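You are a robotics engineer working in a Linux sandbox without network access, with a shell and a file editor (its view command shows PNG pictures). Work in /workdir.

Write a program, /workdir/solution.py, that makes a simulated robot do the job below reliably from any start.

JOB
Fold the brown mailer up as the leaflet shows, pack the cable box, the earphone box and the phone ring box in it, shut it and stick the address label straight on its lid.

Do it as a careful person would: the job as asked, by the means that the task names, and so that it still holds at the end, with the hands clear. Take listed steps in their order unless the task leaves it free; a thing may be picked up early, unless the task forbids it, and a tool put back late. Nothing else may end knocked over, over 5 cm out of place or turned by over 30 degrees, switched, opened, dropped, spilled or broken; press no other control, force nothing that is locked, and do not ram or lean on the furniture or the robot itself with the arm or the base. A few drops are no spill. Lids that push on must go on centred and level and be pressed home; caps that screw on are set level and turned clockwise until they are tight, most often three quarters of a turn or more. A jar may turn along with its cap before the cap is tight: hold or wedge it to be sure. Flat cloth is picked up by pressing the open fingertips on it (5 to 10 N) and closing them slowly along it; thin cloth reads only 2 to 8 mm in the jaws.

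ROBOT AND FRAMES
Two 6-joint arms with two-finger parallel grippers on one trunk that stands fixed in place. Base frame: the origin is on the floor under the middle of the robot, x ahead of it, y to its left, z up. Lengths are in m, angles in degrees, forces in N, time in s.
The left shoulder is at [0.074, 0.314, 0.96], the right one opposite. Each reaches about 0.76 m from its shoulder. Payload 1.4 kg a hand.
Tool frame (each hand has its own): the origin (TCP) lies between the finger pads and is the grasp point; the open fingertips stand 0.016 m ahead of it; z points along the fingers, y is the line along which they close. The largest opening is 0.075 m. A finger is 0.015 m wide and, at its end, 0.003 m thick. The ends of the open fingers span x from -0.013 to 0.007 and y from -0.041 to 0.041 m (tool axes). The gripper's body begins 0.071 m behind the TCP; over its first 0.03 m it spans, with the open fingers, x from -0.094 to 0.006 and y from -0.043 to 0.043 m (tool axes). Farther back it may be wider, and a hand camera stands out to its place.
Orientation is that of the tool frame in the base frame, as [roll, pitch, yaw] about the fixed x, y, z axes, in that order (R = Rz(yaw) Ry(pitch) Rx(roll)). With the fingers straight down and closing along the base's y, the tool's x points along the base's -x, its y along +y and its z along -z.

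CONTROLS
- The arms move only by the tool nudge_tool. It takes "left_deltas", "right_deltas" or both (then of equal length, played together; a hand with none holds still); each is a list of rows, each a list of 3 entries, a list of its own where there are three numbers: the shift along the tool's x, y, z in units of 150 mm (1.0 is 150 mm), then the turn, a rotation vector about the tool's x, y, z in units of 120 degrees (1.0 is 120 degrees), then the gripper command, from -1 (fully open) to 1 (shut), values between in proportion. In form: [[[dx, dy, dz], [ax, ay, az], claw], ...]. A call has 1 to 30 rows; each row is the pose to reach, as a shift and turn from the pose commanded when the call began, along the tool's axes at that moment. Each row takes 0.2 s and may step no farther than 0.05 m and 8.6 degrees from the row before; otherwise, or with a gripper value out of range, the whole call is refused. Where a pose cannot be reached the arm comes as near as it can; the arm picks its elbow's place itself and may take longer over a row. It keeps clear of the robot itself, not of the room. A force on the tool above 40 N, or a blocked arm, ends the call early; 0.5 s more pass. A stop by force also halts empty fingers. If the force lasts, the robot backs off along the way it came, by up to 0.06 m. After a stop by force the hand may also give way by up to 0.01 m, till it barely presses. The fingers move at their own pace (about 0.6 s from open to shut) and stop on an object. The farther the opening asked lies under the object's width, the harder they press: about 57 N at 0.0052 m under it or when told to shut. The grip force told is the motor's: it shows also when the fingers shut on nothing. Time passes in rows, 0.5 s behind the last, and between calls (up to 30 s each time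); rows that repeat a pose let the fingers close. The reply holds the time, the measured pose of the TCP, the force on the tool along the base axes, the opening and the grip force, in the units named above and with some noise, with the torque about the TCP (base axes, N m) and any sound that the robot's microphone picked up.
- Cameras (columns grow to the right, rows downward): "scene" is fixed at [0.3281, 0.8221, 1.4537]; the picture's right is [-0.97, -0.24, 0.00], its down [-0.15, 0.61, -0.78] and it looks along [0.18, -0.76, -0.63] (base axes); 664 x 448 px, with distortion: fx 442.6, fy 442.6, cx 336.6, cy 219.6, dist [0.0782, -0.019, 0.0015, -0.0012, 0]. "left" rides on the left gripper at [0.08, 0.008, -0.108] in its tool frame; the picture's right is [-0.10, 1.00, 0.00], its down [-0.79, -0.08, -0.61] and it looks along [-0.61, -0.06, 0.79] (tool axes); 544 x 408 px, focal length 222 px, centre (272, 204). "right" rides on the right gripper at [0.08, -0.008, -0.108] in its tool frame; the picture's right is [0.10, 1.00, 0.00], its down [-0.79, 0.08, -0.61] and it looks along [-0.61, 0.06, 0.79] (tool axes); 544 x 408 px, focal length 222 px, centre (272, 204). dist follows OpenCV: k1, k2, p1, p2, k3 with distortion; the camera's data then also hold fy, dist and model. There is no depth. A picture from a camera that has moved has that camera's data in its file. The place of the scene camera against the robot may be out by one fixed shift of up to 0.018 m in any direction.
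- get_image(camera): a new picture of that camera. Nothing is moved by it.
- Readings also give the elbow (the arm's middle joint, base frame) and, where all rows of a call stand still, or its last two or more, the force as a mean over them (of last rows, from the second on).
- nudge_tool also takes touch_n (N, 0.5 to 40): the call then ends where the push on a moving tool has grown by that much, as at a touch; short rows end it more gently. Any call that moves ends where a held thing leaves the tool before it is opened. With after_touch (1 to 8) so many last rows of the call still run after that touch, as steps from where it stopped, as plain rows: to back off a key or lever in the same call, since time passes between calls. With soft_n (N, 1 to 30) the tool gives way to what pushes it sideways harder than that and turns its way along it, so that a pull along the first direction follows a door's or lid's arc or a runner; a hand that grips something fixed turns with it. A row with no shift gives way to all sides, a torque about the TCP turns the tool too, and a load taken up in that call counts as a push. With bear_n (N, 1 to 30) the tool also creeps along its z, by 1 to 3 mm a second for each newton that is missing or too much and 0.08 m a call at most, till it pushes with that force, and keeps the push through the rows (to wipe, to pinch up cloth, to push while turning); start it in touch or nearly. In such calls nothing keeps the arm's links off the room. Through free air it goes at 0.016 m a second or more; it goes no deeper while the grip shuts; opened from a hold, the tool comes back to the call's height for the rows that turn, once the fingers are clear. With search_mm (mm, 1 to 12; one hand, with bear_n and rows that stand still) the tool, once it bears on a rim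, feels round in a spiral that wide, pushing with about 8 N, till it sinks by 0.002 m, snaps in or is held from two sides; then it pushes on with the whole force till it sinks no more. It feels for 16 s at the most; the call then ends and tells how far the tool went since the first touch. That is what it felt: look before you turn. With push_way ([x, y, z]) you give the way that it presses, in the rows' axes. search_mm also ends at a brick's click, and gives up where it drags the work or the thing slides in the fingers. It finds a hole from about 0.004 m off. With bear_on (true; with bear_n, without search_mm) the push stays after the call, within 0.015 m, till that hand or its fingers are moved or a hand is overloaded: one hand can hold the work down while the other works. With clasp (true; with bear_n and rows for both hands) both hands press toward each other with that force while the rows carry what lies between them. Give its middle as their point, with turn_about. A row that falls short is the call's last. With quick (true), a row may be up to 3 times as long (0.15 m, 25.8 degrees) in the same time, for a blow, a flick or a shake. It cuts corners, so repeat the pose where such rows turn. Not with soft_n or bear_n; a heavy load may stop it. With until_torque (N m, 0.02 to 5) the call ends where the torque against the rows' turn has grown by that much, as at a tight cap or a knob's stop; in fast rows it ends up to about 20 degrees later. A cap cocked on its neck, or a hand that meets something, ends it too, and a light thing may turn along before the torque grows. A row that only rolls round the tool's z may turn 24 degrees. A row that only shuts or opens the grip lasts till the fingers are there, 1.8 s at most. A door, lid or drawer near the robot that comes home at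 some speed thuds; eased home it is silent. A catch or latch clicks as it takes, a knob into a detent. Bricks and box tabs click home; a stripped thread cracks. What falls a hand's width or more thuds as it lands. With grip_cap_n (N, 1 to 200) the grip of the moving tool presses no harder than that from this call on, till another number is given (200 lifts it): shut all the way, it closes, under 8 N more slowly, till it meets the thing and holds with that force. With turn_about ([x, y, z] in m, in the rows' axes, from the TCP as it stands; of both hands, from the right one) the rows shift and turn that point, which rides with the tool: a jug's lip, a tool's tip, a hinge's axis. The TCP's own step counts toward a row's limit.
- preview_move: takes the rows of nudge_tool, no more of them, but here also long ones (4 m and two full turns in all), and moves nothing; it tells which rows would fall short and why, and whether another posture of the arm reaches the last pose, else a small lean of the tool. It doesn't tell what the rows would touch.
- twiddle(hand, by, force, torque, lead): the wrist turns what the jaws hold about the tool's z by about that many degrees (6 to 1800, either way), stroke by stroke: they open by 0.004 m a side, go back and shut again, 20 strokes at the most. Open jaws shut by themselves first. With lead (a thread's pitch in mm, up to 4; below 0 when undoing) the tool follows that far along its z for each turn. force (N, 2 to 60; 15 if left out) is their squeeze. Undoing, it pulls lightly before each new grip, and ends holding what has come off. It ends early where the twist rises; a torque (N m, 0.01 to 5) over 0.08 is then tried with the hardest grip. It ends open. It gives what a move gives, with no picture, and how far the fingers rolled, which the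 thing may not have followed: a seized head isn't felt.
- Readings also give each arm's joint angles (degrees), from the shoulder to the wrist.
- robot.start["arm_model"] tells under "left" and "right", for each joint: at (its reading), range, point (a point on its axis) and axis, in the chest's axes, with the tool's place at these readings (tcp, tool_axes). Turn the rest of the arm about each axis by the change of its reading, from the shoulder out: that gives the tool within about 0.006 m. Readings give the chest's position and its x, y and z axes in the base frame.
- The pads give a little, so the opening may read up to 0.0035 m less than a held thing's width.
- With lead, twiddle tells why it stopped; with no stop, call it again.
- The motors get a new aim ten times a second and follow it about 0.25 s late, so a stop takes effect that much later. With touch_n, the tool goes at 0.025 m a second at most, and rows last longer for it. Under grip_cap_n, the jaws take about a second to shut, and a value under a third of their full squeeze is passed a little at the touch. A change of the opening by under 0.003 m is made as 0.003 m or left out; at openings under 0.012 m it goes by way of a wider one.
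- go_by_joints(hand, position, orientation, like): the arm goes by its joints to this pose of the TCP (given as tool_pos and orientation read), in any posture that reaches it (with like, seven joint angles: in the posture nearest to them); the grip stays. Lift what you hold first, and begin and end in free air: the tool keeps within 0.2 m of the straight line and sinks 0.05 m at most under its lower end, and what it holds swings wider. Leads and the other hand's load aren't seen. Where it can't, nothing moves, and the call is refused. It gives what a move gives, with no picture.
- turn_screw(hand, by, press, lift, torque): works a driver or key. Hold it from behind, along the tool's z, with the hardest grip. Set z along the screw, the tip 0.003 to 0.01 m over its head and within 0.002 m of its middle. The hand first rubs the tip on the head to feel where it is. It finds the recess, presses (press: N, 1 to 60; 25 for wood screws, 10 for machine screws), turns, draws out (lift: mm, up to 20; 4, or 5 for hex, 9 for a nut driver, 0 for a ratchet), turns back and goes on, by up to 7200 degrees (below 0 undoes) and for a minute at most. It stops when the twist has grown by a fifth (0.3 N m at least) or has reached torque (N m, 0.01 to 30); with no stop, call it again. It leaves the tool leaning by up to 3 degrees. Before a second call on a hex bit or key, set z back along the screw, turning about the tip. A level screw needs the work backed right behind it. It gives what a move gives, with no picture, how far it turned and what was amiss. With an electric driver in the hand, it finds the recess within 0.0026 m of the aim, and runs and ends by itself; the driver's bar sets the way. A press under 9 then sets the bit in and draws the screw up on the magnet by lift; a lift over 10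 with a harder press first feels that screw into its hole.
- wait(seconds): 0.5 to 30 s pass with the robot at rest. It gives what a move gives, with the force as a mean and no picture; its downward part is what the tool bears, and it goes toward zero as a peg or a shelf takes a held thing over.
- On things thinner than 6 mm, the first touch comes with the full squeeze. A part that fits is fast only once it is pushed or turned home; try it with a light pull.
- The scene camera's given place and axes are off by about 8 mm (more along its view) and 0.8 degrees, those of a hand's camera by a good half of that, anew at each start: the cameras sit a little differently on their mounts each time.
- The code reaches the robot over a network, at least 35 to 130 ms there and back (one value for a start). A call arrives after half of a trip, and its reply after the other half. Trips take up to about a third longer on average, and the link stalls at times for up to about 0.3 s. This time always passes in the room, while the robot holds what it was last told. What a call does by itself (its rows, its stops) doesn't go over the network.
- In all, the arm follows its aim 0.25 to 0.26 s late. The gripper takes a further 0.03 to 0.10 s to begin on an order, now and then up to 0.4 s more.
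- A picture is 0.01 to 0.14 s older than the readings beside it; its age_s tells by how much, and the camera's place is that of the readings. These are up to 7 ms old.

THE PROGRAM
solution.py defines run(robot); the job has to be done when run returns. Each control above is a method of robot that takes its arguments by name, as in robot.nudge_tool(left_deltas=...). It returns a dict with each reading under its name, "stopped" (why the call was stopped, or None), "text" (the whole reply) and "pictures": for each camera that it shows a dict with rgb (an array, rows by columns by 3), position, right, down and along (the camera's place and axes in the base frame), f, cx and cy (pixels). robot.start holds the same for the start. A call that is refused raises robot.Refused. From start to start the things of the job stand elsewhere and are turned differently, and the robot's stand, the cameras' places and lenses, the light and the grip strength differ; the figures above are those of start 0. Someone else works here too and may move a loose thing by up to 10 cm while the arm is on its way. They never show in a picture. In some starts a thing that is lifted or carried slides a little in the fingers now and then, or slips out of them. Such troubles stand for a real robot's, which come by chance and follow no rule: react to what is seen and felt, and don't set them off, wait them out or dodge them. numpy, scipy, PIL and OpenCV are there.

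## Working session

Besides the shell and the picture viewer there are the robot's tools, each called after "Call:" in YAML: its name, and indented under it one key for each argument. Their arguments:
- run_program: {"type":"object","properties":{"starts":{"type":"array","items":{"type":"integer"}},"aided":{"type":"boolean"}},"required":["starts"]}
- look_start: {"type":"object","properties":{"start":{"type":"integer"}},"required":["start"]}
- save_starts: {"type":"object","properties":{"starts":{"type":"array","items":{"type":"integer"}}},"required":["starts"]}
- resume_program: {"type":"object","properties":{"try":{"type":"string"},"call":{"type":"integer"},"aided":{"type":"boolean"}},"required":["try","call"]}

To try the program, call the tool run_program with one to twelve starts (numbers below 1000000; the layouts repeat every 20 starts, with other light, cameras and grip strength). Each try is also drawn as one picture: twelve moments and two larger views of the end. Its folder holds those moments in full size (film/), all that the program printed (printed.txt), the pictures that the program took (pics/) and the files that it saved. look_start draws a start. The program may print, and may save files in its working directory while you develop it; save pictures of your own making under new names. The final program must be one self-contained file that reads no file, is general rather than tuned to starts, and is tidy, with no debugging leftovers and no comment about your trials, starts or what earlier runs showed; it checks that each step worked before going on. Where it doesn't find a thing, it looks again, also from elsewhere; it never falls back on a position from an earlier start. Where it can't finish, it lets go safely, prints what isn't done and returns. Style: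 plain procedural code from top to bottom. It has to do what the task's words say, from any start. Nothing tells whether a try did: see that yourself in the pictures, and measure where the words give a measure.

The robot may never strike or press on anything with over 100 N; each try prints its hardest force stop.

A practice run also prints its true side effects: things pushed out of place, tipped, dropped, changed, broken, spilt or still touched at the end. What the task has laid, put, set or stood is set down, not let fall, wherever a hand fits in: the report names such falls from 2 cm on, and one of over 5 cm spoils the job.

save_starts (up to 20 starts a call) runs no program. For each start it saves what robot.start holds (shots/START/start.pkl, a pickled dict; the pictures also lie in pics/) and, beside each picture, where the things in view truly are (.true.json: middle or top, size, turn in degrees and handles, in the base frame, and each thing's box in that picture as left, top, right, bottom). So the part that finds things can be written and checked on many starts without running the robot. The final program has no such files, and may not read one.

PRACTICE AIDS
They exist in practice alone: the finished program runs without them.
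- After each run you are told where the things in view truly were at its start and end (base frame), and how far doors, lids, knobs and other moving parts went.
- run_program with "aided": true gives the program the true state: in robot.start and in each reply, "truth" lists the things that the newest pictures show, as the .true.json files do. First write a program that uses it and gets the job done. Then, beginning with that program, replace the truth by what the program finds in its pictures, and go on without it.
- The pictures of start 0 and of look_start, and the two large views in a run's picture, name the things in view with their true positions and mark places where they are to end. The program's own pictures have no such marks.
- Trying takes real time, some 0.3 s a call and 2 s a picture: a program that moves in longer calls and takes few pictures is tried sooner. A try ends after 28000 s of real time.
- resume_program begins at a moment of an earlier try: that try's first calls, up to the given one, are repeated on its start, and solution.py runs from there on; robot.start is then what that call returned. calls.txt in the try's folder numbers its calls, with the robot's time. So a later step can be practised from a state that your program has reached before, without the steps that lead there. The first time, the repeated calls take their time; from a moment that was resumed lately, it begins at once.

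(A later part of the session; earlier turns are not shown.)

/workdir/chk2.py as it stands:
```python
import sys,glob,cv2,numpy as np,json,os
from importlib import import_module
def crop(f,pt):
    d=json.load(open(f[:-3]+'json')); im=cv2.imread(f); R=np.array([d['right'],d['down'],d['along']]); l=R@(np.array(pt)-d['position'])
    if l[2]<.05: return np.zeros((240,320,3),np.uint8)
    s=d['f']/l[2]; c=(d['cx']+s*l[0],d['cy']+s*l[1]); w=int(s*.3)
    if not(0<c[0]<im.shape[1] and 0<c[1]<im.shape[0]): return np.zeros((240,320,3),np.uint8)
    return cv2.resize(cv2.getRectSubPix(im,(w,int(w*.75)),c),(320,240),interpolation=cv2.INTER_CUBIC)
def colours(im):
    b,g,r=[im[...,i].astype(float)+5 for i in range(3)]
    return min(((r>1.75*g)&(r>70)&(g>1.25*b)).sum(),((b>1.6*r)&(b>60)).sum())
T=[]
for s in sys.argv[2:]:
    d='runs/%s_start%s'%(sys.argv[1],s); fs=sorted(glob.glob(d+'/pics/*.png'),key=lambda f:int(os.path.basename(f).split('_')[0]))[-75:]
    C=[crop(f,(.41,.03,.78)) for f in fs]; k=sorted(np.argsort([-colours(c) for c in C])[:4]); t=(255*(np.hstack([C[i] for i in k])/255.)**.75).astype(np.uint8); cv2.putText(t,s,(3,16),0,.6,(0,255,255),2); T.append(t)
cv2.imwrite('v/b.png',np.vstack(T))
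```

```bash
cd /workdir && cmp solution.py snap/final_f.py && wc solution.py && ls v | tail -20
```

```text
  2515  15139 107922 solution.py
leaf_135_start609.pkl
leaf_135_start611.pkl
leaf_135_start613.pkl
leaf_135_start615.pkl
leaf_135_start616.pkl
leaf_135_start617.pkl
leaf_135_start618.pkl
leaf_139_start700.pkl
leaf_139_start701.pkl
leaf_139_start703.pkl
leaf_139_start705.pkl
leaf_139_start706.pkl
leaf_139_start710.pkl
leaf_139_start712.pkl
leaf_139_start714.pkl
leaf_139_start715.pkl
leaf_139_start717.pkl
leaf_139_start718.pkl
m0.png
m1.png
```

View /workdir/v/chk140.png

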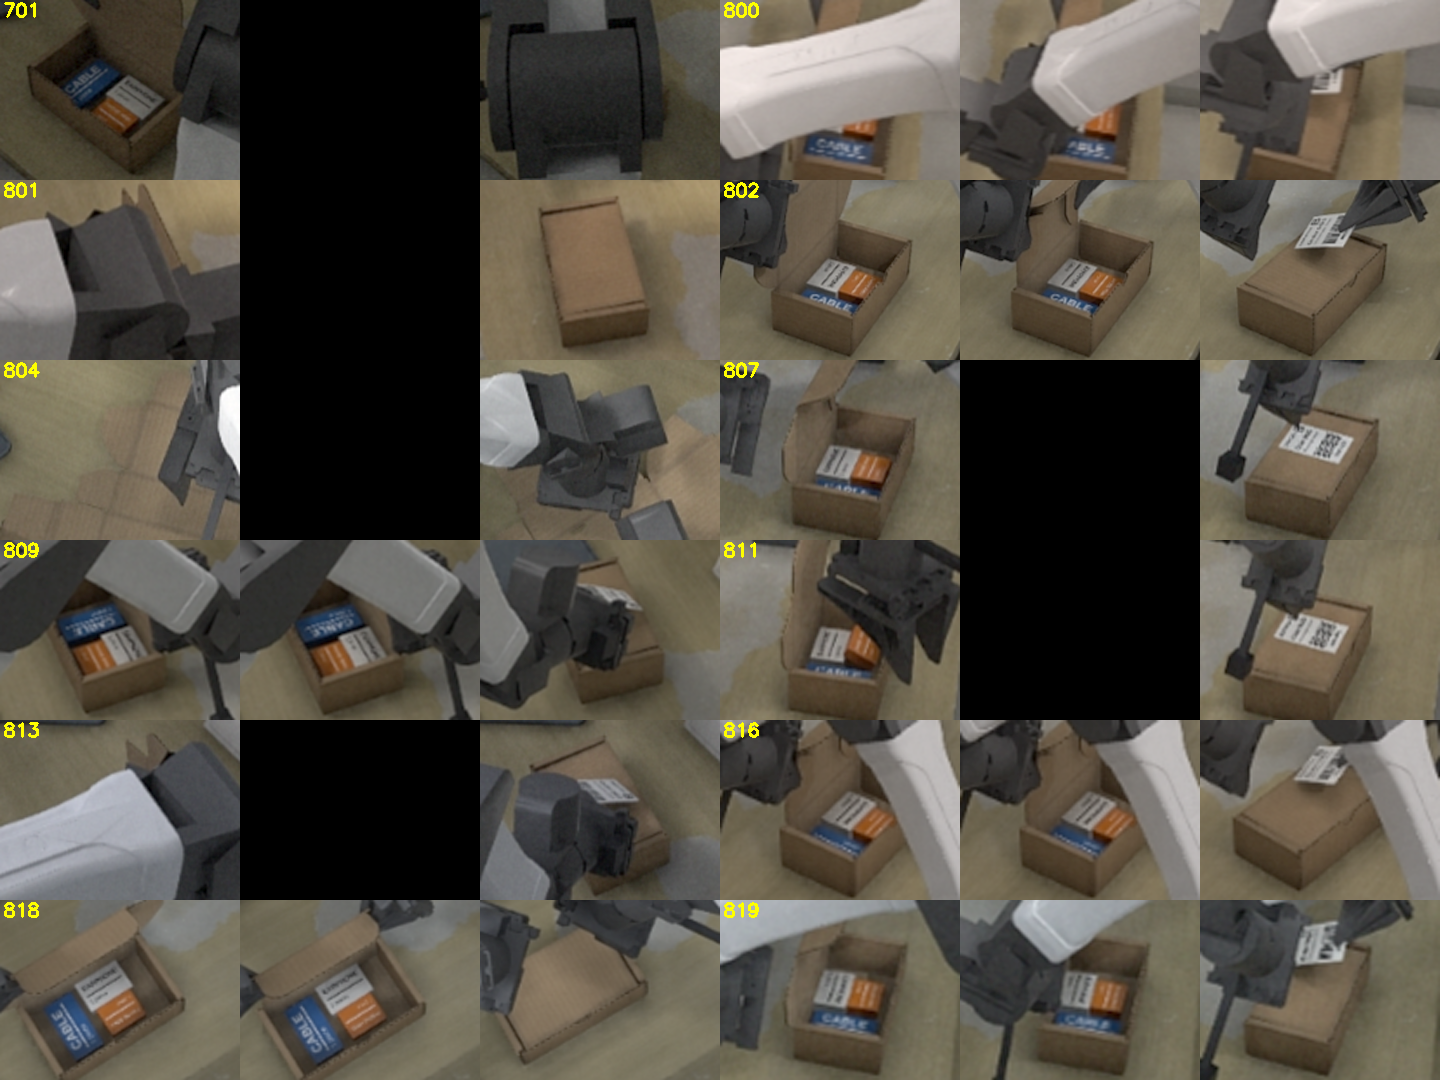

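```bash
cd /workdir && python3 chk2.py 140 800 801 813; cat src/e_hold.py src/f_walls.py
```

```text
"## Touching and holding the mailer"
def frames_at(fold): return panel_frames(S.fold|fold)
def on(name,x,y,z=1.5,fold={}):
    """A point of a panel, given as it lies in the flat mailer."""
    R,t=frames_at(fold)[name]
    return R@(x,y,z)+t
def touch(h,name,spot,fold,R,push,width=0,tip=TIP,away=0,drag=0,face=1):
    """The aim that lays a finger against a panel's outside (or inside, face -1) at the given folds, and pushes."""
    S.stirred|=fold; axes,origin=frames_at(fold)[name]; out=-face*axes[:,2]; p=axes@(*spot,0)+origin+np.arange(50)[:,None]*out
    fingers=np.vstack([(FINGER+width/2*Y)*[1,k,1] for k in(-1,1) if k*tip[1]>=0]); local=(p[:,None]+(fingers-tip)@R.T-origin)@axes
    free=np.argmin(((face*(local[...,2]-1.5)>-1.5)&(outside(local,name)<0)).any(1))
    return aim(h,p[free]+away*out,R,width,tip,drag-push*out)
def pin(h,spots,push,pull,path,folds,moment=0*Z,high=90,headings=(0,45,90)):
    """Press the card to the table at a spot (x, y, opening) that is clear of the other hand's path and of the folds to come."""
    s=SIDE[h]; others=[arm_blocks(OTHER[h],*goal.command,0) for goal in path if slack(OTHER[h],*goal.command)>-20]; force=(*pull,-push)
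    options=[(np.array([x,y,3.]),hand(heading*s,pitch),width) for x,y,width in spots for heading in headings for pitch in(5,10,15,25,35)]
    p,R,width=best(options,lambda o:room(h,aim(h,o[0],o[1],force=force),o[2],others,folds)+[o[2]-47])
    go(h,aim(h,p+high*Z-50*R[:,2]*[1,1,0],R,width),aim(h,p+12*Z,R),step=40); go(h,aim(h,p,R,force=-3*Z),step=4)
    go(h,aim(h,where(h)[0],R,force=force,moment=moment),step=12)
def unpin(h):
    p,R=where(h); go(h,aim(h,p+3*Z,R),aim(h,p+80*Z-50*R[:,2]*[1,1,0],R),step=25)
def note_grip(h,name):
    """Remember how the hand sits on the panel that it holds."""
    (p,R),(axes,origin)=where(h,PAD),frames_at({})[name]; S.grips[h]=name,(p-origin)@axes,axes.T@R
def holding(h,fold={},force=(0,0,0),moment=(0,0,0)):
    """The aim that keeps the hand's hold on its panel at the given folds."""
    S.stirred|={name:fold[name] for name in fold if name not in('up','roll')}; name,p,R=S.grips[h]; axes,origin=frames_at(fold)[name]
    return aim(h,axes@p+origin,axes@R,None,PAD,force,moment)
def wall_grip(h,width,back=0,fold={}):
    """The aim at which a hand takes the front wall near its own end."""
    s=SIDE[h]; z=rot(Z,38*s)@Y; x=-s*np.cross(Z,z); R=frames_at(fold)['front'][0]@np.array([x,np.cross(z,x),z]).T
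    return aim(h,on('front',50*s,-96,1.5,fold)-back*R[:,2],R,width,PAD)
def take_wall(h):
    """Pinch the front wall; where it leans far out, the closing fingers draw it up."""
    if h in S.grips: return
    S.fold['front']=min(S.fold['front'],92); lean=max(69-S.fold['front']-S.fold['rock'],0); width=min(50+lean,75)
    go(h,wall_grip(h,width,70,{'front':S.fold['front']+lean}),step=25); look(); S.fold['front']+=lean
    go(h,wall_grip(h,width,55),wall_grip(h,width),step=25); go(h,*[wall_grip(h,0)]*3,grip_cap_n=200)
    require(1.2<opening(h)<5,'the front wall is not between the fingers')
    axes,origin=frames_at({})['front']; p,R=wall_grip(h,0).pose; base,frame=work_frame()
    S.grips[h]='front',((p+R@PAD-base)@frame-origin)@axes,(frame@axes).T@R
def free_wall(h):
    if h in S.grips:
        del S.grips[h]; p,R=where(h); go(h,*[aim(h,p,R,40)]*2,aim(h,p-75*R[:,2],R),step=20)
        if not S.grips and not S.locked: S.fold['front']=S.stirred['front']=55
"## Getting ready"
def calibrate():
    """Learn the cameras' and joints' errors from the fingers and from the flat mailer."""
    park(*HANDS,width=75); views=pictures(*CAMERAS)
    for view in views[:2]:
        first=S.robot.start['pictures'][view.camera]['rgb']
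        S.mounts[view.camera]=find_mount(view.camera,view.picture|{'rgb':np.maximum(view.picture['rgb'],first)})
    for view in views: learn_wood(view)
    result=locate('mailer','right',lambda more:find_blank(views+more[:1])); adopt(result); work_at(*result.x[:3])
    for spot,heading,pitch,lean in(((150,-20,130),30,15,0),((170,50,120),75,35,0),((140,20,110),0,12,35)):
        place=S.place; work_at(np.clip(place[0],330,400),place[1],-90)
        aims={h:[aim(h,np.multiply(spot,(s,1,1)),hand(heading*s,pitch,lean*s))] for h,s in SIDE.items()}
        work_at(*place); move(aims,step=45); look()
    park(*HANDS)
def note_obstacle(name,frames,*span): S.obstacles[name]=blocks(span,origin=frames[1][0],R=frames[0][0])
def survey():
    """Find what stands round the mailer."""
    S.obstacles={}
    note_obstacle('feeder',standing(locate('label','right',find_label).x),-62,62,-40,105,-75,3)
    S.tray=locate('tray','left',find_tray).x; note_obstacle('tray',standing(S.tray),-127,127,-77,77,0,21)
    note_obstacle('leaflet',leaning(locate('leaflet','right',find_leaflet).x),-212,212,-5,300,-30,3)
    park(*HANDS); look()
def clearance(points,place):
    """How far points of the mailer are from the other things when it stands at this place."""
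    return point_gap(points@rot(Z,place[2]).T+[*place[:2],TABLE_TOP],joined(*S.obstacles.values()))
def clear_place(xs,ys,yaws,fold,hardest,*shunned):
    """The place with the most room for the mailer and for the hardest aims of the next steps."""
    points,now=sheet(S.fold|fold),S.place
    def margins(place):
        work_at(*place); found=[1.5*clearance(points,place),30-abs(place[0]-xs[0])/6-abs(place[2]+90)/2,40-abs(place[1])/10]
        found+=[point_gap(mailer_points(),shape)/2 for shape in shunned]
        return found+[min(room(h,goal,goal.width or 0)) for h,goal in hardest()] if found[0]>0 else[found[0]-99]
    place=best(itertools.product(xs,ys,yaws),margins); work_at(*now)
    return np.array(place,float)
def is_shut(): return S.fold['lid']+S.fold['back']>177.5
def drag(goal):
    """Slide the flat or the shut mailer toward a place under two fingers."""
    start=S.place; spots=[(60,0,61)] if is_shut() else[(100,10,3)]+[(100,75,3),(100,165,3)]*int(S.fold['back']<4)
    def margins(option):
        (x,y,z),heading,pitch=option; found=[]
        for place in(goal,start):
            work_at(*place); aims={h:aim(h,(x*s,y,z),hand(heading*s,pitch),force=-8*Z) for h,s in SIDE.items()}
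            found+=room('left',aims['left'],0,[],[{}])+room('right',aims['right'],0,[arm_blocks('left',*aims['left'].pose,0)],[{}])
        return found
    (x,y,z),heading,pitch=best(itertools.product(spots,(20,45,70,95),(10,20,30)),margins); work_at(*start)
    def both(height,**push): return {h:[aim(h,(x*s,y,z+height),hand(heading*s,pitch),0,**push)] for h,s in SIDE.items()}
    move(both(87),step=40); look()
    if np.linalg.norm(S.place-start)>8: return
    move(both(9),step=40); move(both(0,force=-8*Z),step=4)
    start=S.place; poses={h:where(h) for h in HANDS}; paths={h:[] for h in HANDS}; t=np.linspace(1/8,1,8)[:,None]; points=sheet(S.fold)
    routes=[start+(goal-start)*t**power+detour*np.sin(np.pi*t**.5)*Y for detour in(0,-35,35) for power in itertools.product((1,.5,2),repeat=3)]
    for place in best(routes,lambda route:[min(clearance(points,place),15) for place in route]):
        last=S.place; work_at(*place)
        for h,(p,R) in poses.items():
            way=8*(np.r_[place[:2]-last[:2],0]+(rot(Z,place[2])-rot(Z,last[2]))@p)@work_frame()[1]
            paths[h].append(aim(h,p,R,force=4.5*way/(np.linalg.norm(way)+3)-8*Z))
    move(paths,step=12); move({h:[aim(h,where(h)[0]+up*Z,where(h)[1]) for up in(3,100)] for h in HANDS},step=25); look()
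def slide(goal):
    for _ in range(5):
        if(abs(S.place-goal)<(8,8,3)).all(): break
        drag(goal)
    require((abs(S.place-goal)<(15,15,6)).all(),'the mailer does not lie square'); park(*HANDS)
def carry(h,goal):
    S.box_place=goal; go(h,holding(h,{'up':6})); work_at(*goal); go(h,holding(h,{'up':6}),holding(h,{},-2*Z),step=15); look()
def shift_box(goal):
    """Carry the open box to a place by its front wall."""
    h='right' if S.load else 'left'; S.box_place=goal
    if(abs(S.place-goal)>(14,20,6)).any(): park(OTHER[h]); take_wall(h); carry(h,goal)
    free_wall(h); park(*HANDS); look()
def put_back():
    """Take the mailer to the place where it is worked on, if it has strayed from there."""
    flat=S.fold['front']<35; goal=S.flat_place if flat else S.box_place
    if goal is None or S.grips or S.fold['rock'] or(abs(S.place-goal)<(26,26,9)).all(): return
    dbg(print('   put back',S.place.round(),goal))
    if flat or is_shut(): park(*HANDS); slide(goal)
    elif S.fold['lid']<25: shift_box(goal)
def square_up():
    def hardest(): return [('right',goal) for goal in(aim('right',(88,228,2),hand(0,17,50)),aim('right',(50,228,10),hand(0,25,8),60),under_flap(136,1),over_flap(30,220))]
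    S.flat_place=clear_place(range(335,270,-10),range(-120,120,10),(-90,-100,-110),{},hardest); slide(S.flat_place)
"## Back and front walls"
def lifted(angle):
    """The folds when the flap is pushed up and the back wall follows."""
    return {'back':angle,'lid':min(9,.55*angle),'flap':0}
def under_flap(angle,push):
    return touch('right','flap',(45,228),lifted(angle) if push else{'back':angle},hand(0,np.clip(20-angle/5,-5,20),50),push,drag=-push*X)
def lift_flap():
    """Raise the flap off the table by the friction of one finger against its edge."""
    h,tip,squeeze='right',fingertip(-1,60),-5.5*X
    if S.fold['back']>5: return
    def at_edge(angle,pitch,force,lift=0,level=1.5):
        p=on('flap',72.5,228,fold=lifted(angle))
        return aim(h,p+(level-1.5)*Z,hand(0,pitch+min(angle,22),8),60,tip,force+lift*unit(np.cross(X,p-[0,51.5,1.5])))
    pitch=best(range(10,31,5),lambda pitch:room(h,at_edge(0,pitch,squeeze),60)[:1]+[60-pitch]); R=hand(0,pitch,8)
    pin('left',[(x,38,75) for x in(-45,-65,-90)],30,-squeeze[:2]/2,[at_edge(angle,pitch,squeeze) for angle in(0,30)],[lifted(30)],-500*Z,60,[0])
    go(h,aim(h,(80,228,55),R,60,tip),step=40); look(); trim=settle(h,np.array([80,228,12.]),R,60,tip)*[1,1,0]
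    go(h,aim(h,trim+[80,228,-4],R,60,tip),step=4); edge=np.array([72.5,228,where(h,tip)[0][2]]); give=compliance(h,edge,R,tip)[2]
    go(h,aim(h,edge,R,60,tip,squeeze-Z*(give@squeeze+3)/give[2]),step=8); go(h,at_edge(0,pitch,squeeze,0,edge[2]),step=5)
    go(h,*[at_edge(angle,pitch,squeeze,.5,edge[2]) for angle in range(5,31,5)],step=25); rest(10)
    go(h,at_edge(30,pitch,5*X)); unpin('left'); go(h,aim(h,(170,205,110),hand(0,17,50),0)); look({'back':9,'lid':0},{'back':0})
    require(S.fold['back']>5,'the flap did not come up')
def push_flap():
    """Reach under the flap and push it up."""
    if S.fold['back']>28: return
    lift_flap(); h='right'; angle=S.fold['back']; p=on('flap',0,228)*[1,1,0]+2*Z; R=hand(0,20-angle/5,50); go(h,aim(h,p+[100,0,70],R,0))
    pin('left',[(-58,y,56) for y in(0,-5)],25,(0,1),[under_flap(a,1) for a in(50,78)],[lifted(80)],250*Y)
    go(h,aim(h,p+88*X,R),aim(h,p+48*X,R),step=12); go(h,*[under_flap(a,1) for a in np.linspace(angle+12,78,6)],step=25); rest(10)
    go(h,*[under_flap(a,0) for a in(60,45,28)],step=22); unpin('left'); look({'back':40},{'back':angle})
    require(S.fold['back']>28,'the back wall did not come up')
def pin_side(path,folds): pin('left',[(-175,5,75),(-190,5,75),(-194,13,56)],23,(0,.5),path,[lifted(angle) for angle in(90,110,125,137)]+folds,headings=[90])
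def fold_back():
    if S.fold['back']>66: return
    h='right'; angle=S.fold['back']; pin_side([under_flap(136,1)],[])
    start=under_flap(angle-20,0); right=work_frame()[1][:,0]
    if where(h)[0][0]>100: go(h,offset(start,100*right+70*Z),offset(start,80*right+4*Z))
    go(h,start); go(h,*[under_flap(a,1) for a in np.linspace(angle,136,7)]); rest(15)
    go(h,*[under_flap(a,0) for a in(115,90,62)],step=25); p,R=where(h); go(h,aim(h,p+70*X,R)); unpin('left'); park('left')
    look({'back':78},{'back':angle}); require(S.fold['back']>66,'the back wall does not stand')
def over_flap(angle,spot,away=0):
    return touch('right','flap',(0,spot),{'back':angle,'lid':0},hand(0,np.interp(angle,(35,85),(28,18)),20),0,60,away=away,face=-1)
def rock():
    """Tip the mailer onto its back wall, so that the front wall sticks up."""
    h='right'; angle=S.fold['back']+.7*S.fold['lid']
    go(h,aim(h,(120,-20,225),hand(0,14,25),60),over_flap(angle+8,262,35),over_flap(angle+8,241,5))
    go(h,*[over_flap(a,np.interp(a,(30,angle),(220,238))) for a in np.linspace(angle,30,6)],step=12)
    go(h,aim(h,where(h)[0]+[60,0,100],hand(0,28,25)),aim(h,(150,0,250),hand(60,20))); look({'rock':angle-6},{'rock':0})
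    require(S.fold['rock']>55,'the mailer did not tip over')
def fold_front():
    """Hold the front wall and bring the base down again, which folds the wall."""
    h='right'
    if S.fold['front']>35 and not S.fold['rock']: return
    if S.fold['rock']<55: rock()
    take_wall(h); go(h,holding(h,{'rock':58}),step=15); start=S.place; S.box_place=clear_place((392,385),range(-120,120,10),(-90,-100),{'rock':0,'front':100},lambda:[(h,under_flap(130,1)),*side_aims('left')]); path=[]
    for tilt,angle,t,push in((50,14,0,3),(42,30,0,4),(34,45,.1,3.5),(24,60,.4,2.5),(12,78,.75,2),(0,100,1,1.5)):
        work_at(*start+t*(S.box_place-start)); path.append(holding(h,{'rock':tilt,'front':angle},-push*rot(-X,tilt)@Z))
    go(h,*path,step=12); rest(3); S.fold['rock']=0; look({'front':100},{'rock':75,'front':-20})
    require(S.fold['front']>75,'the front wall did not fold')
def press_back():
    """Crease the back wall far over, so that it stands upright afterward."""
    h='right'; angle=S.fold['back']-10; R=hand(30,0,30)
    down=[touch(h,name,(30,spot),{'back':a},R,push,drag=-.4*push*rot(X,a)@Y) for name,spot,a,push in(('flap',228,128,1),('lid',180,129,1),('lid',135,130,1.2),('back',90,131,2))]
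    go(h,aim(h,(160,20,170),hand(0,15,40),0),aim(h,on('flap',45,228,fold={'back':angle})+[70,8,0],hand(0,10,50)),under_flap(angle,0))
    go(h,*[under_flap(a,1) for a in np.linspace(angle+12,120,5)]); go(h,*down,step=15)
    go(h,*[touch(h,'back',(30,96),{'back':a},R,push) for a,push in((140,6),(150,14),(156,22))],step=8); rest(25)
    go(h,*down[::-1],*[under_flap(a,0) for a in(115,95,80)],step=25); p,R=where(h); go(h,aim(h,p+80*X,R))
    look({'back':98,'lid':3,'front':49,'left back ear':-44,'right back ear':-44},{'left back ear':-15,'right back ear':-15})
    go(h,aim(h,p+[140,0,20],R),aim(h,(175,-20,170),hand(0,15,40)))
def press_walls():
    pin_side([under_flap(130,1),wall_grip('right',0)],[lifted(155)])
    if S.grips: free_wall('right'); look({'front':S.fold['front']})
    if S.fold['back']<89: press_back()
    unpin('left'); go('left',aim('left',(-150,-20,150),hand(-45,25))); look({'front':S.fold['front']})
    require(S.fold['back']>87 and S.fold['front']>38,'the front and back walls do not stand')
"## Side walls"
"# How a hand is turned as it sweeps an ear in, as (ear's angle, heading, pitch, lean)."
EAR_SWEEPS={'back':np.array([(-44,0,5,48),(0,0,8,48),(45,10,32,45),(90,28,32,45),(130,15,38,42),(160,0,38,40)]),'front':np.array([(0,-30,15,30),(45,-18,28,33),(90,0,30,28),(140,0,26,14)])}
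def side_aims(h):
    s=SIDE[h]
    return [(h,aim(h,p,R)) for p,R in(((225*s,-8,15),hand(0,10,48*s)),((125*s,100,60),hand(0,5,48*s)),((80*s,106,25),hand(0,5,48*s)),((125*s,-60,35),hand(30*s,15,30*s)))]+[(h,aim(h,(85*s,-5,20),hand(0,33),10,force=-20*Z))]
def steady(h,front):
    """Hold the front wall with this hand alone, at the given angle."""
    take_wall(h); free_wall(OTHER[h]); go(h,holding(h,{'front':front},-2*Z)); S.fold['front']=front
def fold_ear(h,end):
    """Sweep an ear far inward with one finger, which is steered so that it does not slide toward the hinge."""
    s=SIDE[h]; name='%s %s ear'%(h,end); sweep=EAR_SWEEPS[end]; spot=(114*s,75 if end=='back' else -81)
    def R(a):
        heading,pitch,lean=[np.interp(a,sweep[:,0],column) for column in sweep.T[1:]]
        return hand(-heading*s,pitch,lean*s)
    def ear(a,push,away=0): return touch(h,name,spot,{name:a},R(a),push,away=away)
    go(h,aim(h,on(name,*spot)+[85*s,0,70],R(S.fold[name]),0),step=25); look(); angle=S.fold[name]
    start=ear(angle,0,12); go(h,offset(start,35*Z),start,step=25); trim=np.zeros(3)
    for a in[*np.arange(angle+10,166,14),166,166]:
        goal=ear(a,np.interp(a,(90,160),(2,4))); go(h,offset(goal,trim),step=12); across=work_frame()[1]@frames_at({name:a})[name][0][:,2]
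        trim+=.6*(goal.pose[0]-true_pose(h)[0]); trim=np.clip(trim-(trim@across)*across,-20,20)
    rest(10)
    go(h,*[ear(a,0) for a in(130,100,75)],step=15); p,R=where(h); go(h,aim(h,p+[45*s,-15,70],R)); look({name:100,'back':80},{name:angle},{name:angle,'back':S.fold['back']},{name:60})
def fold_ears(h):
    steady(OTHER[h],82 if h=='left' else 90)
    if h=='right': park(h); carry('left',clear_place((385,378),range(0,190,10),(-90,-100),{},lambda:side_aims(h)))
    for end in('back','front'):
        name='%s %s ear'%(h,end)
        for _ in range(2):
            if S.fold[name]<80: fold_ear(h,end)
        require(S.fold[name]>68,'the %s does not stay in'%name)
def crease_side(h):
    """Roll the box toward a side wall, which the table then bends up."""
    o,s,name=OTHER[h],SIDE[h],h+' outer'; front=82 if h=='left' else 90
    if S.fold[name]>12: return
    park(h); steady(o,front)
    go(o,*[holding(o,{'roll':a*s},-1.5*Z) for a in(10,20,30,40)],step=12); rest(10)
    go(o,*[holding(o,{'roll':a*s,'front':front if a else 91},-2*Z) for a in(28,15,0)],step=15); S.fold['front']=90
    go(h,aim(h,(225*s,-8,115),hand(0,10,48*s),0),step=40); look({name:22},{name:3})
    require(S.fold[name]>12,'the %s side did not come up'%h)
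def lift_side(h):
    """Stand a side wall up from below, and turn its inner wall over the ears with the finger that is farther in."""
    s,outer,top,inner=SIDE[h],h+' outer',h+' top',h+' inner'; angle=S.fold[outer]; x,_,z=on(inner,187*s,-8)
    def R(a): return hand(0,np.interp(a,(20,70),(10,33)),s*np.interp(a,(20,90),(48,20)))
    go(h,*[aim(h,(x+out*s,-8,height),R(angle),0) for out,height in((42,z+90),(42,max(z-22,6)),(0,max(z-22,6)))],step=25)
    stages=[(a,0) for a in np.linspace(angle+8,55,4)]+[(61,14),(67,25),(73,36),(78,46),(83,56),(88,66)]
    go(h,*[touch(h,inner,(187*s,-8),{outer:a},R(a),1,width,fingertip(s,width)) for a,width in stages],step=15)
    go(h,*[touch(h,inner,(187*s,-5),{outer:90,top:.7*a,inner:.3*a},R(90),2.5,66,fingertip(s,66)) for a in(10,25,40,60,80,95)],step=10)
def right_side(h):
    """Stand up a side wall that has sprung open after it was rolled, with the finger that is farther out."""
    s,outer=SIDE[h],h+' outer'; tip=fingertip(-s,66); angle=S.fold[outer]
    def R(a): return hand(0,np.interp(a,(20,70),(10,33)),48*s)
    def wall(a,push): return touch(h,outer,(130*s,-5),{outer:a},R(a),push,66,tip)
    go(h,*[aim(h,(x*s,-5,z),R(angle),66,tip) for x,z in((130,120),(185,90),(165,42))],wall(angle-12,0),step=25)
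    go(h,*[wall(a,3) for a in np.linspace(angle,96,5)],step=12)
def pinch_side(h):
    """Press the inner wall down between the ears and the inner finger."""
    s=SIDE[h]; down=((55,55,41,4),(62,48,32,5),(63,38,29,5))
    go(h,*[aim(h,(x*s,-5,z),hand(0,33,s*np.interp(z,(25,52),(0,20))),width,fingertip(s,width),(-s,0,-push)) for x,z,width,push in down for _ in range(2)],step=6)
def seat_tabs(h):
    """Slide down the double wall with a closing pinch, lightly and then firmly, until its tabs click into the base.

    Where the tabs stick on the base and keep the pinch open, leaning the hand outward draws them up.
    """
    s,R=SIDE[h],hand(0,33); light=[(23,34,4),(18,29,4),(13.5,24,4),(9.5,20,5),(9.5,18,9),(9.5,15,14)]
    firm=[(20,20,0),(20,36,0),(0,34,0),(0,30,6),(0,24,16),(0,18,24),(0,18,0)]
    for width,z,push in light+2*firm:
        span=width or 9; go(h,*[aim(h,((90-span/2)*s,-5,z),R,width,force=-push*Z)]*(2 if width else 3),grip_cap_n=200 if width else 12)
        if width<14 and opening(h)>span+2: go(h,*[aim(h,where(h)[0],hand(0,33,8*s))]*2)
        dbg(print('   pinch %.1f %.1f %.0f'%(width,opening(h),S.reading[h+'_finger_force']),where(h)[0].round()) if width<10 else 0)
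        if S.clicked and width<10: break
    p=where(h)[0]; go(h,aim(h,p,R)); go(h,*[aim(h,p,R,40)]*2,grip_cap_n=200); go(h,aim(h,(80*s,-15,90),hand(0,28,10*s)))
def press_side(h):
    s=SIDE[h]; R=hand(0,25,45*s); go(h,aim(h,(76*s,-10,75),R,0))
    for push in(3,8): go(h,aim(h,(76*s,-10,54),R,force=-push*Z),step=6); rest(1)
    go(h,aim(h,(90*s,-10,90),R))
def roll_side(h):
    """Roll a side wall over the ears until its tabs lock in the base, and press it home."""
    s,names=SIDE[h],[h+' '+name for name in('outer','top','inner','back ear','front ear')]; steady(OTHER[h],90)
    locked,*loose=[dict(zip(names,angles)) for angles in((90,84,95,90,90),(52,48,65,90,90),(50,25,73,90,90),(15,80,10,103,103),(45,5,5,103,103))]
    expected,pressed={name:S.fold[name] for name in names},False
    for turn in range(8):
        look(expected,*loose); expected=locked; outer,top,inner=[S.fold[name] for name in names[:3]]; stands=outer>82 and top+inner>130
        if turn==7 or stands and pressed and S.clicked: break
        if not stands: S.clicked=False; (lift_side if top+inner<45 else right_side)(h); pinch_side(h); seat_tabs(h)
        elif pressed: go(h,*[aim(h,(85*s,-5,z),hand(0,33),24) for z in(90,90,40)],step=15); seat_tabs(h)
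        else: press_side(h)
        pressed=stands and not pressed
    require(stands,'the %s side wall did not lock'%h); S.locked|=locked|{'front':90}
```

View /workdir/v/b.png

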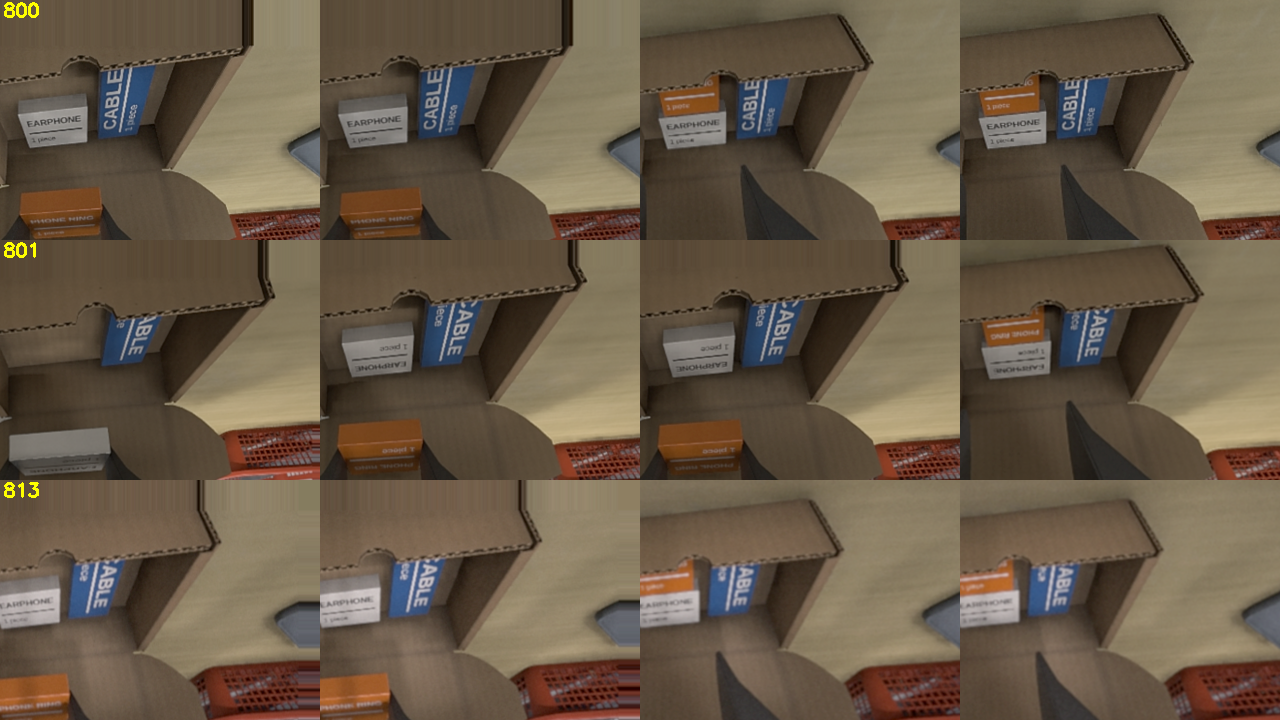

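```bash
cd /workdir && cat src/c_move.py src/i_run.py; cat k39.py; cat mk.sh
```

```text
"## Moving"
def call(name,**arguments):
    try: reply=getattr(S.robot,name)(**arguments)
    except S.robot.Refused as error: raise Trouble('%s was refused: %s'%(name,error))
    if 'left_tool_pos' in reply: S.reading=reply
    S.clicked=S.clicked or 'click' in str(reply.get('heard'))
    dbg(note(name,reply))
    return reply
def require(condition,complaint):
    if not condition: raise Trouble(complaint)
def require_unstopped(reply):
    if reply['stopped']:
        for h in HANDS: stand_still(h)
        raise Trouble('a hand gave way: %s'%reply['stopped'])
def rest(seconds): require_unstopped(call('wait',seconds=seconds))
def work_at(x,y,yaw): S.place=np.array([x,y,yaw],float)
def work_frame(): return np.r_[S.place[:2],TABLE_TOP],rot(Z,S.place[2])
def hand(heading=0,pitch=0,lean=0):
    """Orientation of a hand that points down and closes along X, then pitched to point back, leant and turned."""
    return rot(Z,90+heading)@rot(X,lean)@rot(Y,-pitch)@DOWN
def fingertip(side,width): return TIP+side*width/2*Y
def levers(h,p,R,tip):
    """Joint angles at a pose in the work frame, and how the point tip shifts and turns with each joint."""
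    origin,frame=work_frame(); point=origin+frame@p; q=joints(h,point-frame@R@tip,frame@R)
    if q is None: raise Trouble('the %s hand cannot reach its place'%h)
    places,axes=arm(h,q)[2:4]
    return q,np.cross(axes,point-places)@frame,axes@frame
def aim(h,p,R,width=None,tip=TIP,force=(0,0,0),moment=(0,0,0)):
    """The command that brings the hand's point tip to p and makes its soft joints push with a force and a moment (N mm)."""
    q,shifts,turns=levers(h,np.array(p,float),R,tip); give=np.degrees((shifts@force+turns@moment)/JOINT_STIFFNESS)
    return SimpleNamespace(command=arm(h,q-S.errors[h]+give)[:2],pose=arm(h,q)[:2],width=width)
def offset(goal,by):
    """An aim shifted along the base's axes."""
    return SimpleNamespace(command=(goal.command[0]+by,goal.command[1]),pose=(goal.pose[0]+by,goal.pose[1]),width=goal.width)
def compliance(h,p,R,tip):
    shifts=levers(h,p,R,tip)[1]
    return shifts.T/JOINT_STIFFNESS@shifts
def true_pose(h): return arm(h,joints(h,*read_pose(h,S.reading))+S.errors[h])[:2]
def where(h,tip=TIP):
    """Place of a point of the hand, and the hand's orientation, in the work frame."""
    (p,R),(origin,frame)=true_pose(h),work_frame()
    return (p+R@tip-origin)@frame,frame.T@R
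def opening(h): return 1000*S.reading[h+'_gripper_width']
def stand_still(h):
    """Take the hand's measured pose as its command, as the robot does after a stop; the two may differ a little."""
    pose=read_pose(h,S.reading); S.adrift.add(h); S.aims[h]=SimpleNamespace(command=pose,pose=pose,width=S.aims[h].width if h in S.aims else opening(h))
def between(a,b,t):
    turn=Rotation.from_matrix(a[1].T@b[1]).as_rotvec()
    return a[0]+t*(b[0]-a[0]),a[1]@Rotation.from_rotvec(t*turn).as_matrix()
def angle_between(A,B): return np.degrees(np.arccos(np.clip((np.trace(A.T@B)-1)/2,-1,1)))
def rows_along(last,aims,step):
    """Aims in steps short enough for one row each."""
    rows=[]
    for goal in aims:
        (p0,R0),(p1,R1)=last.command,goal.command; n=int(max(np.linalg.norm(p1-p0)/step,angle_between(R0,R1)/7.5))+1
        width=last.width if goal.width is None else goal.width
        rows+=[SimpleNamespace(command=between(last.command,goal.command,k/n),pose=between(last.pose,goal.pose,k/n),width=width) for k in range(1,n+1)]
        last=rows[-1]
    return rows
def room(h,goal,width,others=(),folds=()):
    """Margins (mm) of an aim: to the joint limits, the trunk, the table, the things on it, other blocks and the mailer."""
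    margins=[3*min(slack(h,*goal.command),slack(h,*goal.pose))]
    if margins[0]<0: return margins
    commanded,true=arm_blocks(h,*goal.command,width),arm_blocks(h,*goal.pose,width); body=some(true,slice(2,None)); origin,frame=work_frame()
    margins+=[gap(some(commanded,slice(9)),TRUNK)-9,2*gap(body,TABLE),gap(true,joined(*S.obstacles.values()))]
    return margins+[gap(commanded,other) for other in others]+[2*point_gap(sheet(S.fold|fold)@frame.T+origin,body) for fold in folds]
def best(options,margins):
    """The option whose least margin is the largest."""
    def score(option):
        try: found=margins(option)
        except Trouble: return -999
        return min(found)+.02*np.minimum(found,40).sum()
    return max(options,key=score)
def delta(start,row):
    (p0,R0),(p,R)=start.command,row.command
    return [((p-p0)@R0/150).tolist(),(Rotation.from_matrix(R0.T@R).as_rotvec(degrees=True)/120).tolist(),float(np.clip(1-row.width/37.5,-1,1))]
def checked_deltas(rows,n):
    """The first n rows as the robot takes them; where an arm would touch the trunk, they are edged away from it."""
    for _ in range(4):
        deltas={h+'_deltas':[delta(S.aims[h],row) for row in rows[h][:n]] for h in rows}
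        preview=call('preview_move',**deltas)['text']; short=re.search(r'(left|right) hand would fall short: row (\d+)',preview)
        if 'fall short' not in preview: return deltas
        require(short and 'body' in preview,preview); h,first=short[1],int(short[2])-1
        dbg(print('   edged',preview[:110]))
        rows[h][first:]=[SimpleNamespace(command=(row.command[0]+5*X+3*Z,row.command[1]),pose=row.pose,width=row.width) for row in rows[h][first:]]
    raise Trouble(preview)
def move(paths,step=30,**options):
    """Take one or both hands through their aims."""
    rows={h:rows_along(S.aims[h],aims,step) for h,aims in paths.items()}; restarts=0
    dbg(audit(rows,step))
    while any(rows.values()):
        n=min(30,max(map(len,rows.values())))
        for h in rows:
            rows[h]+=[(rows[h] or[S.aims[h]])[-1]]*(n-len(rows[h]))
            n=next((k for k in range(1,n) if angle_between(S.aims[h].command[1],rows[h][k].command[1])>115),n)
        reply=call('nudge_tool',**checked_deltas(rows,n),**options); stopped=reply['stopped']
        for h in rows: S.aims[h]=rows[h][n-1]
        if stopped or 'out of reach' in reply['text']:
            idle={h:[S.aims[h]] for h in HANDS if h not in rows}
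            for h in HANDS: stand_still(h)
            restarts+=1; require('left the tool' in str(stopped) and restarts<6,'a move was stopped: %s'%(stopped or 'out of reach')); move(idle)
            done=re.search(r'row (\d+)',stopped); n=min(n,int(done.group(1))) if done else n
            rows={h:rows_along(S.aims[h],rows[h][n-1:],step+1) for h in rows}
        else: rows={h:rows[h][n:] for h in rows}
def go(h,*aims,**options): move({h:aims},**options)
def settle(h,p,R,width=None,tip=TIP):
    """Bring the hand to a place in spite of its joints' friction; returns what had to be added to the aim."""
    trim=np.zeros(3)
    for last in(False,False,True):
        go(h,aim(h,p+trim,R,width,tip),step=12); miss=p-where(h,tip)[0]
        if last or np.linalg.norm(miss)<2: return trim
        trim=trim+.8*miss
def in_base(h,p,R,width=None):
    origin,frame=work_frame()
    return aim(h,(p-origin)@frame,frame.T@R,width)
def go_by_joints(h,goal):
    """A move through free air after which the hand's command is known exactly."""
    p,R=goal.command; angles=Rotation.from_matrix(R).as_euler('xyz',degrees=True)
    require_unstopped(call('go_by_joints',hand=h,position=(p/1000).tolist(),orientation=angles.tolist(),like=S.reading[h+'_joint angles']))
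    S.aims[h]=goal; S.adrift.discard(h)
def park(*hands,width=None):
    goals={h:[in_base(h,(270,-330*SIDE[h],984),rot(Z,30*SIDE[h])@DOWN,width)] for h in hands}
    if S.adrift&set(hands):
        rows={h:rows_along(S.aims[h],goals[h],45) for h in hands}; move({h:rows[h][:-2] for h in hands},step=46)
        for h in hands: go_by_joints(h,rows[h][-1])
    move(goals,step=45)
"## The job"
STEPS=[(calibrate,),(survey,),(square_up,),(lift_flap,),(push_flap,),(fold_back,),(fold_front,),(press_walls,),*[(step,h) for h in HANDS for step in(fold_ears,crease_side,roll_side)],(ready_box,),*[(pack,name) for name in ITEMS],(ready_lid,),(fold_flap,),(fold_wing,'right'),(fold_wing,'left'),(shut_lid,),(stick_label,)]
def begin(robot):
    vars(S).update(robot=robot,reading=robot.start,tries=1,aims={},adrift=set(),clicked=False,grips={},locked={},load=None,way_back={},labelled=False,lifted=set(),stirred={},worked=set(),guesses=[],flat_place=None,box_place=None,fold=dict.fromkeys(FOLDS,0),mounts={},wood={},obstacles={})
    S.errors={camera:np.zeros(6) for camera in CAMERAS}; S.usual=np.zeros(18); S.doubt=np.diag(np.r_[[1.2]*12,[8]*3,[.7]*3]**2); work_at(0,0,0)
    for h in HANDS: stand_still(h)
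def back_away(h):
    """Draw a hand back along its fingers and up; a box in the left hand stays in it."""
    s=SIDE[h]; p,R=where(h); width=S.aims[h].width if opening(h)<1 or h=='left' and S.load else min(opening(h)+14,75)
    def path(way,last):
        back=p-way*R[:,2]; up=np.maximum(back,(-999,-999,110)); out=np.maximum(up*[s,1,1],(180,-999,160))*[s,1,1]
        return [aim(h,spot,R,width) for spot in(p,p,back,up)]+[aim(h,out,last,width)]
    def margins(option): return [min(room(h,goal,width)[:2]) for goal in path(*option)]+[5+option[0]/10-(option[1] is not R)]
    go(h,*path(*best(itertools.product((60,40,20,0),(R,hand(45*s,30))),margins)),step=20)
def withdraw():
    """Let go of the mailer and take both hands away from it, a hand that holds it last."""
    for h in sorted(HANDS[::-1],key=lambda h:h in S.grips):
        try:
            let_go(h)
            if where(h)[0][2]<200 or abs(where(h)[0][0])<180: back_away(h)
        except Trouble as trouble: print('The %s hand did not get clear: %s.'%(h,trouble))
    park(*HANDS)
    dbg(print('   sync',*[(S.aims[h].command[0]-read_pose(h,S.reading)[0]).round() for h in HANDS]))
def attempt(step,*arguments):
    """Do a step; where it does not work, stand back, see how things are and try again."""
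    S.worked=set()
    for tries in range(1,6):
        S.tries=min(tries,3)
        try:
            if tries>1:
                withdraw()
                if S.place.any(): look(lost=True)
            put_back()
            return step(*arguments)
        except Trouble as trouble:
            print('%s, try %d: %s.'%(step.__name__,tries,trouble))
            dbg(snag(trouble))
    raise Trouble('%s did not work'%step.__name__)
def give_up():
    """Put back what is in the hands and stand clear."""
    try:
        withdraw()
        for h,way in S.way_back.items():
            go(h,*way,step=15); width=min(opening(h)+14,75)
            go(h,*[SimpleNamespace(**vars(goal)|{'width':width}) for goal in(way[-1],*way[::-1])],step=15); park(h)
    except Trouble as trouble: print('The hands did not get clear: %s.'%trouble)
def run(robot):
    begin(robot)
    for k,step in enumerate(STEPS):
        try: attempt(*step)
        except Trouble:
            give_up(); print('Not done:',', '.join(' '.join([job.__name__.replace('_',' '),*parts]) for job,*parts in STEPS[k:]))
            return
    print('The mailer is folded, packed, shut and labelled.')
from dv import *
import dv
def choice(place):
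    work_at(*place); h='left'; s=-1; path=[under_flap(a,1) for a in(50,78)]; folds=[lifted(80)]
    others=[arm_blocks('right',*g.command,0) for g in path if slack('right',*g.command)>-20]; force=(0,1,-25); R={}
    for y in(0,-5):
        for heading in(0,45,90):
            for pitch in(5,10,15,25,35):
                try: m=room(h,aim(h,np.array([-58,y,3.]),hand(heading*s,pitch),force=force),56,others,folds)+[9]
                except Trouble: continue
                R[y,heading,pitch]=(min(m)+.02*np.minimum(m,40).sum(),np.round(m))
    k=sorted(R,key=lambda k:-R[k][0])[:4]
    print(place,*['%s %.0f %s'%(a,R[a][0],R[a][1].astype(int)) for a in k[:3]],sep='  ')
for st,y,yaw in((804,-50,-96),(718,-15,-89)):
    load(shots(141,st)[15])
    for x in(268,272,276,280,284,290,300,320): choice((x,y,yaw))
#!/bin/bash
# usage: mk.sh "args of dev_run" [override.py]
cd /workdir; mkdir -p snap; n=snap/$(date +%d%H%M%S).py; cat src/[a-z]_*.py harness.py $2 > $n; if [ -z "$2" ]; then echo "BUILT='mk.sh'" >> $n; fi; echo "def run(robot): dev_run(robot,$1)" >> $n; cp $n solution.py; python3 -c "import ast;ast.parse(open('solution.py').read())"
```

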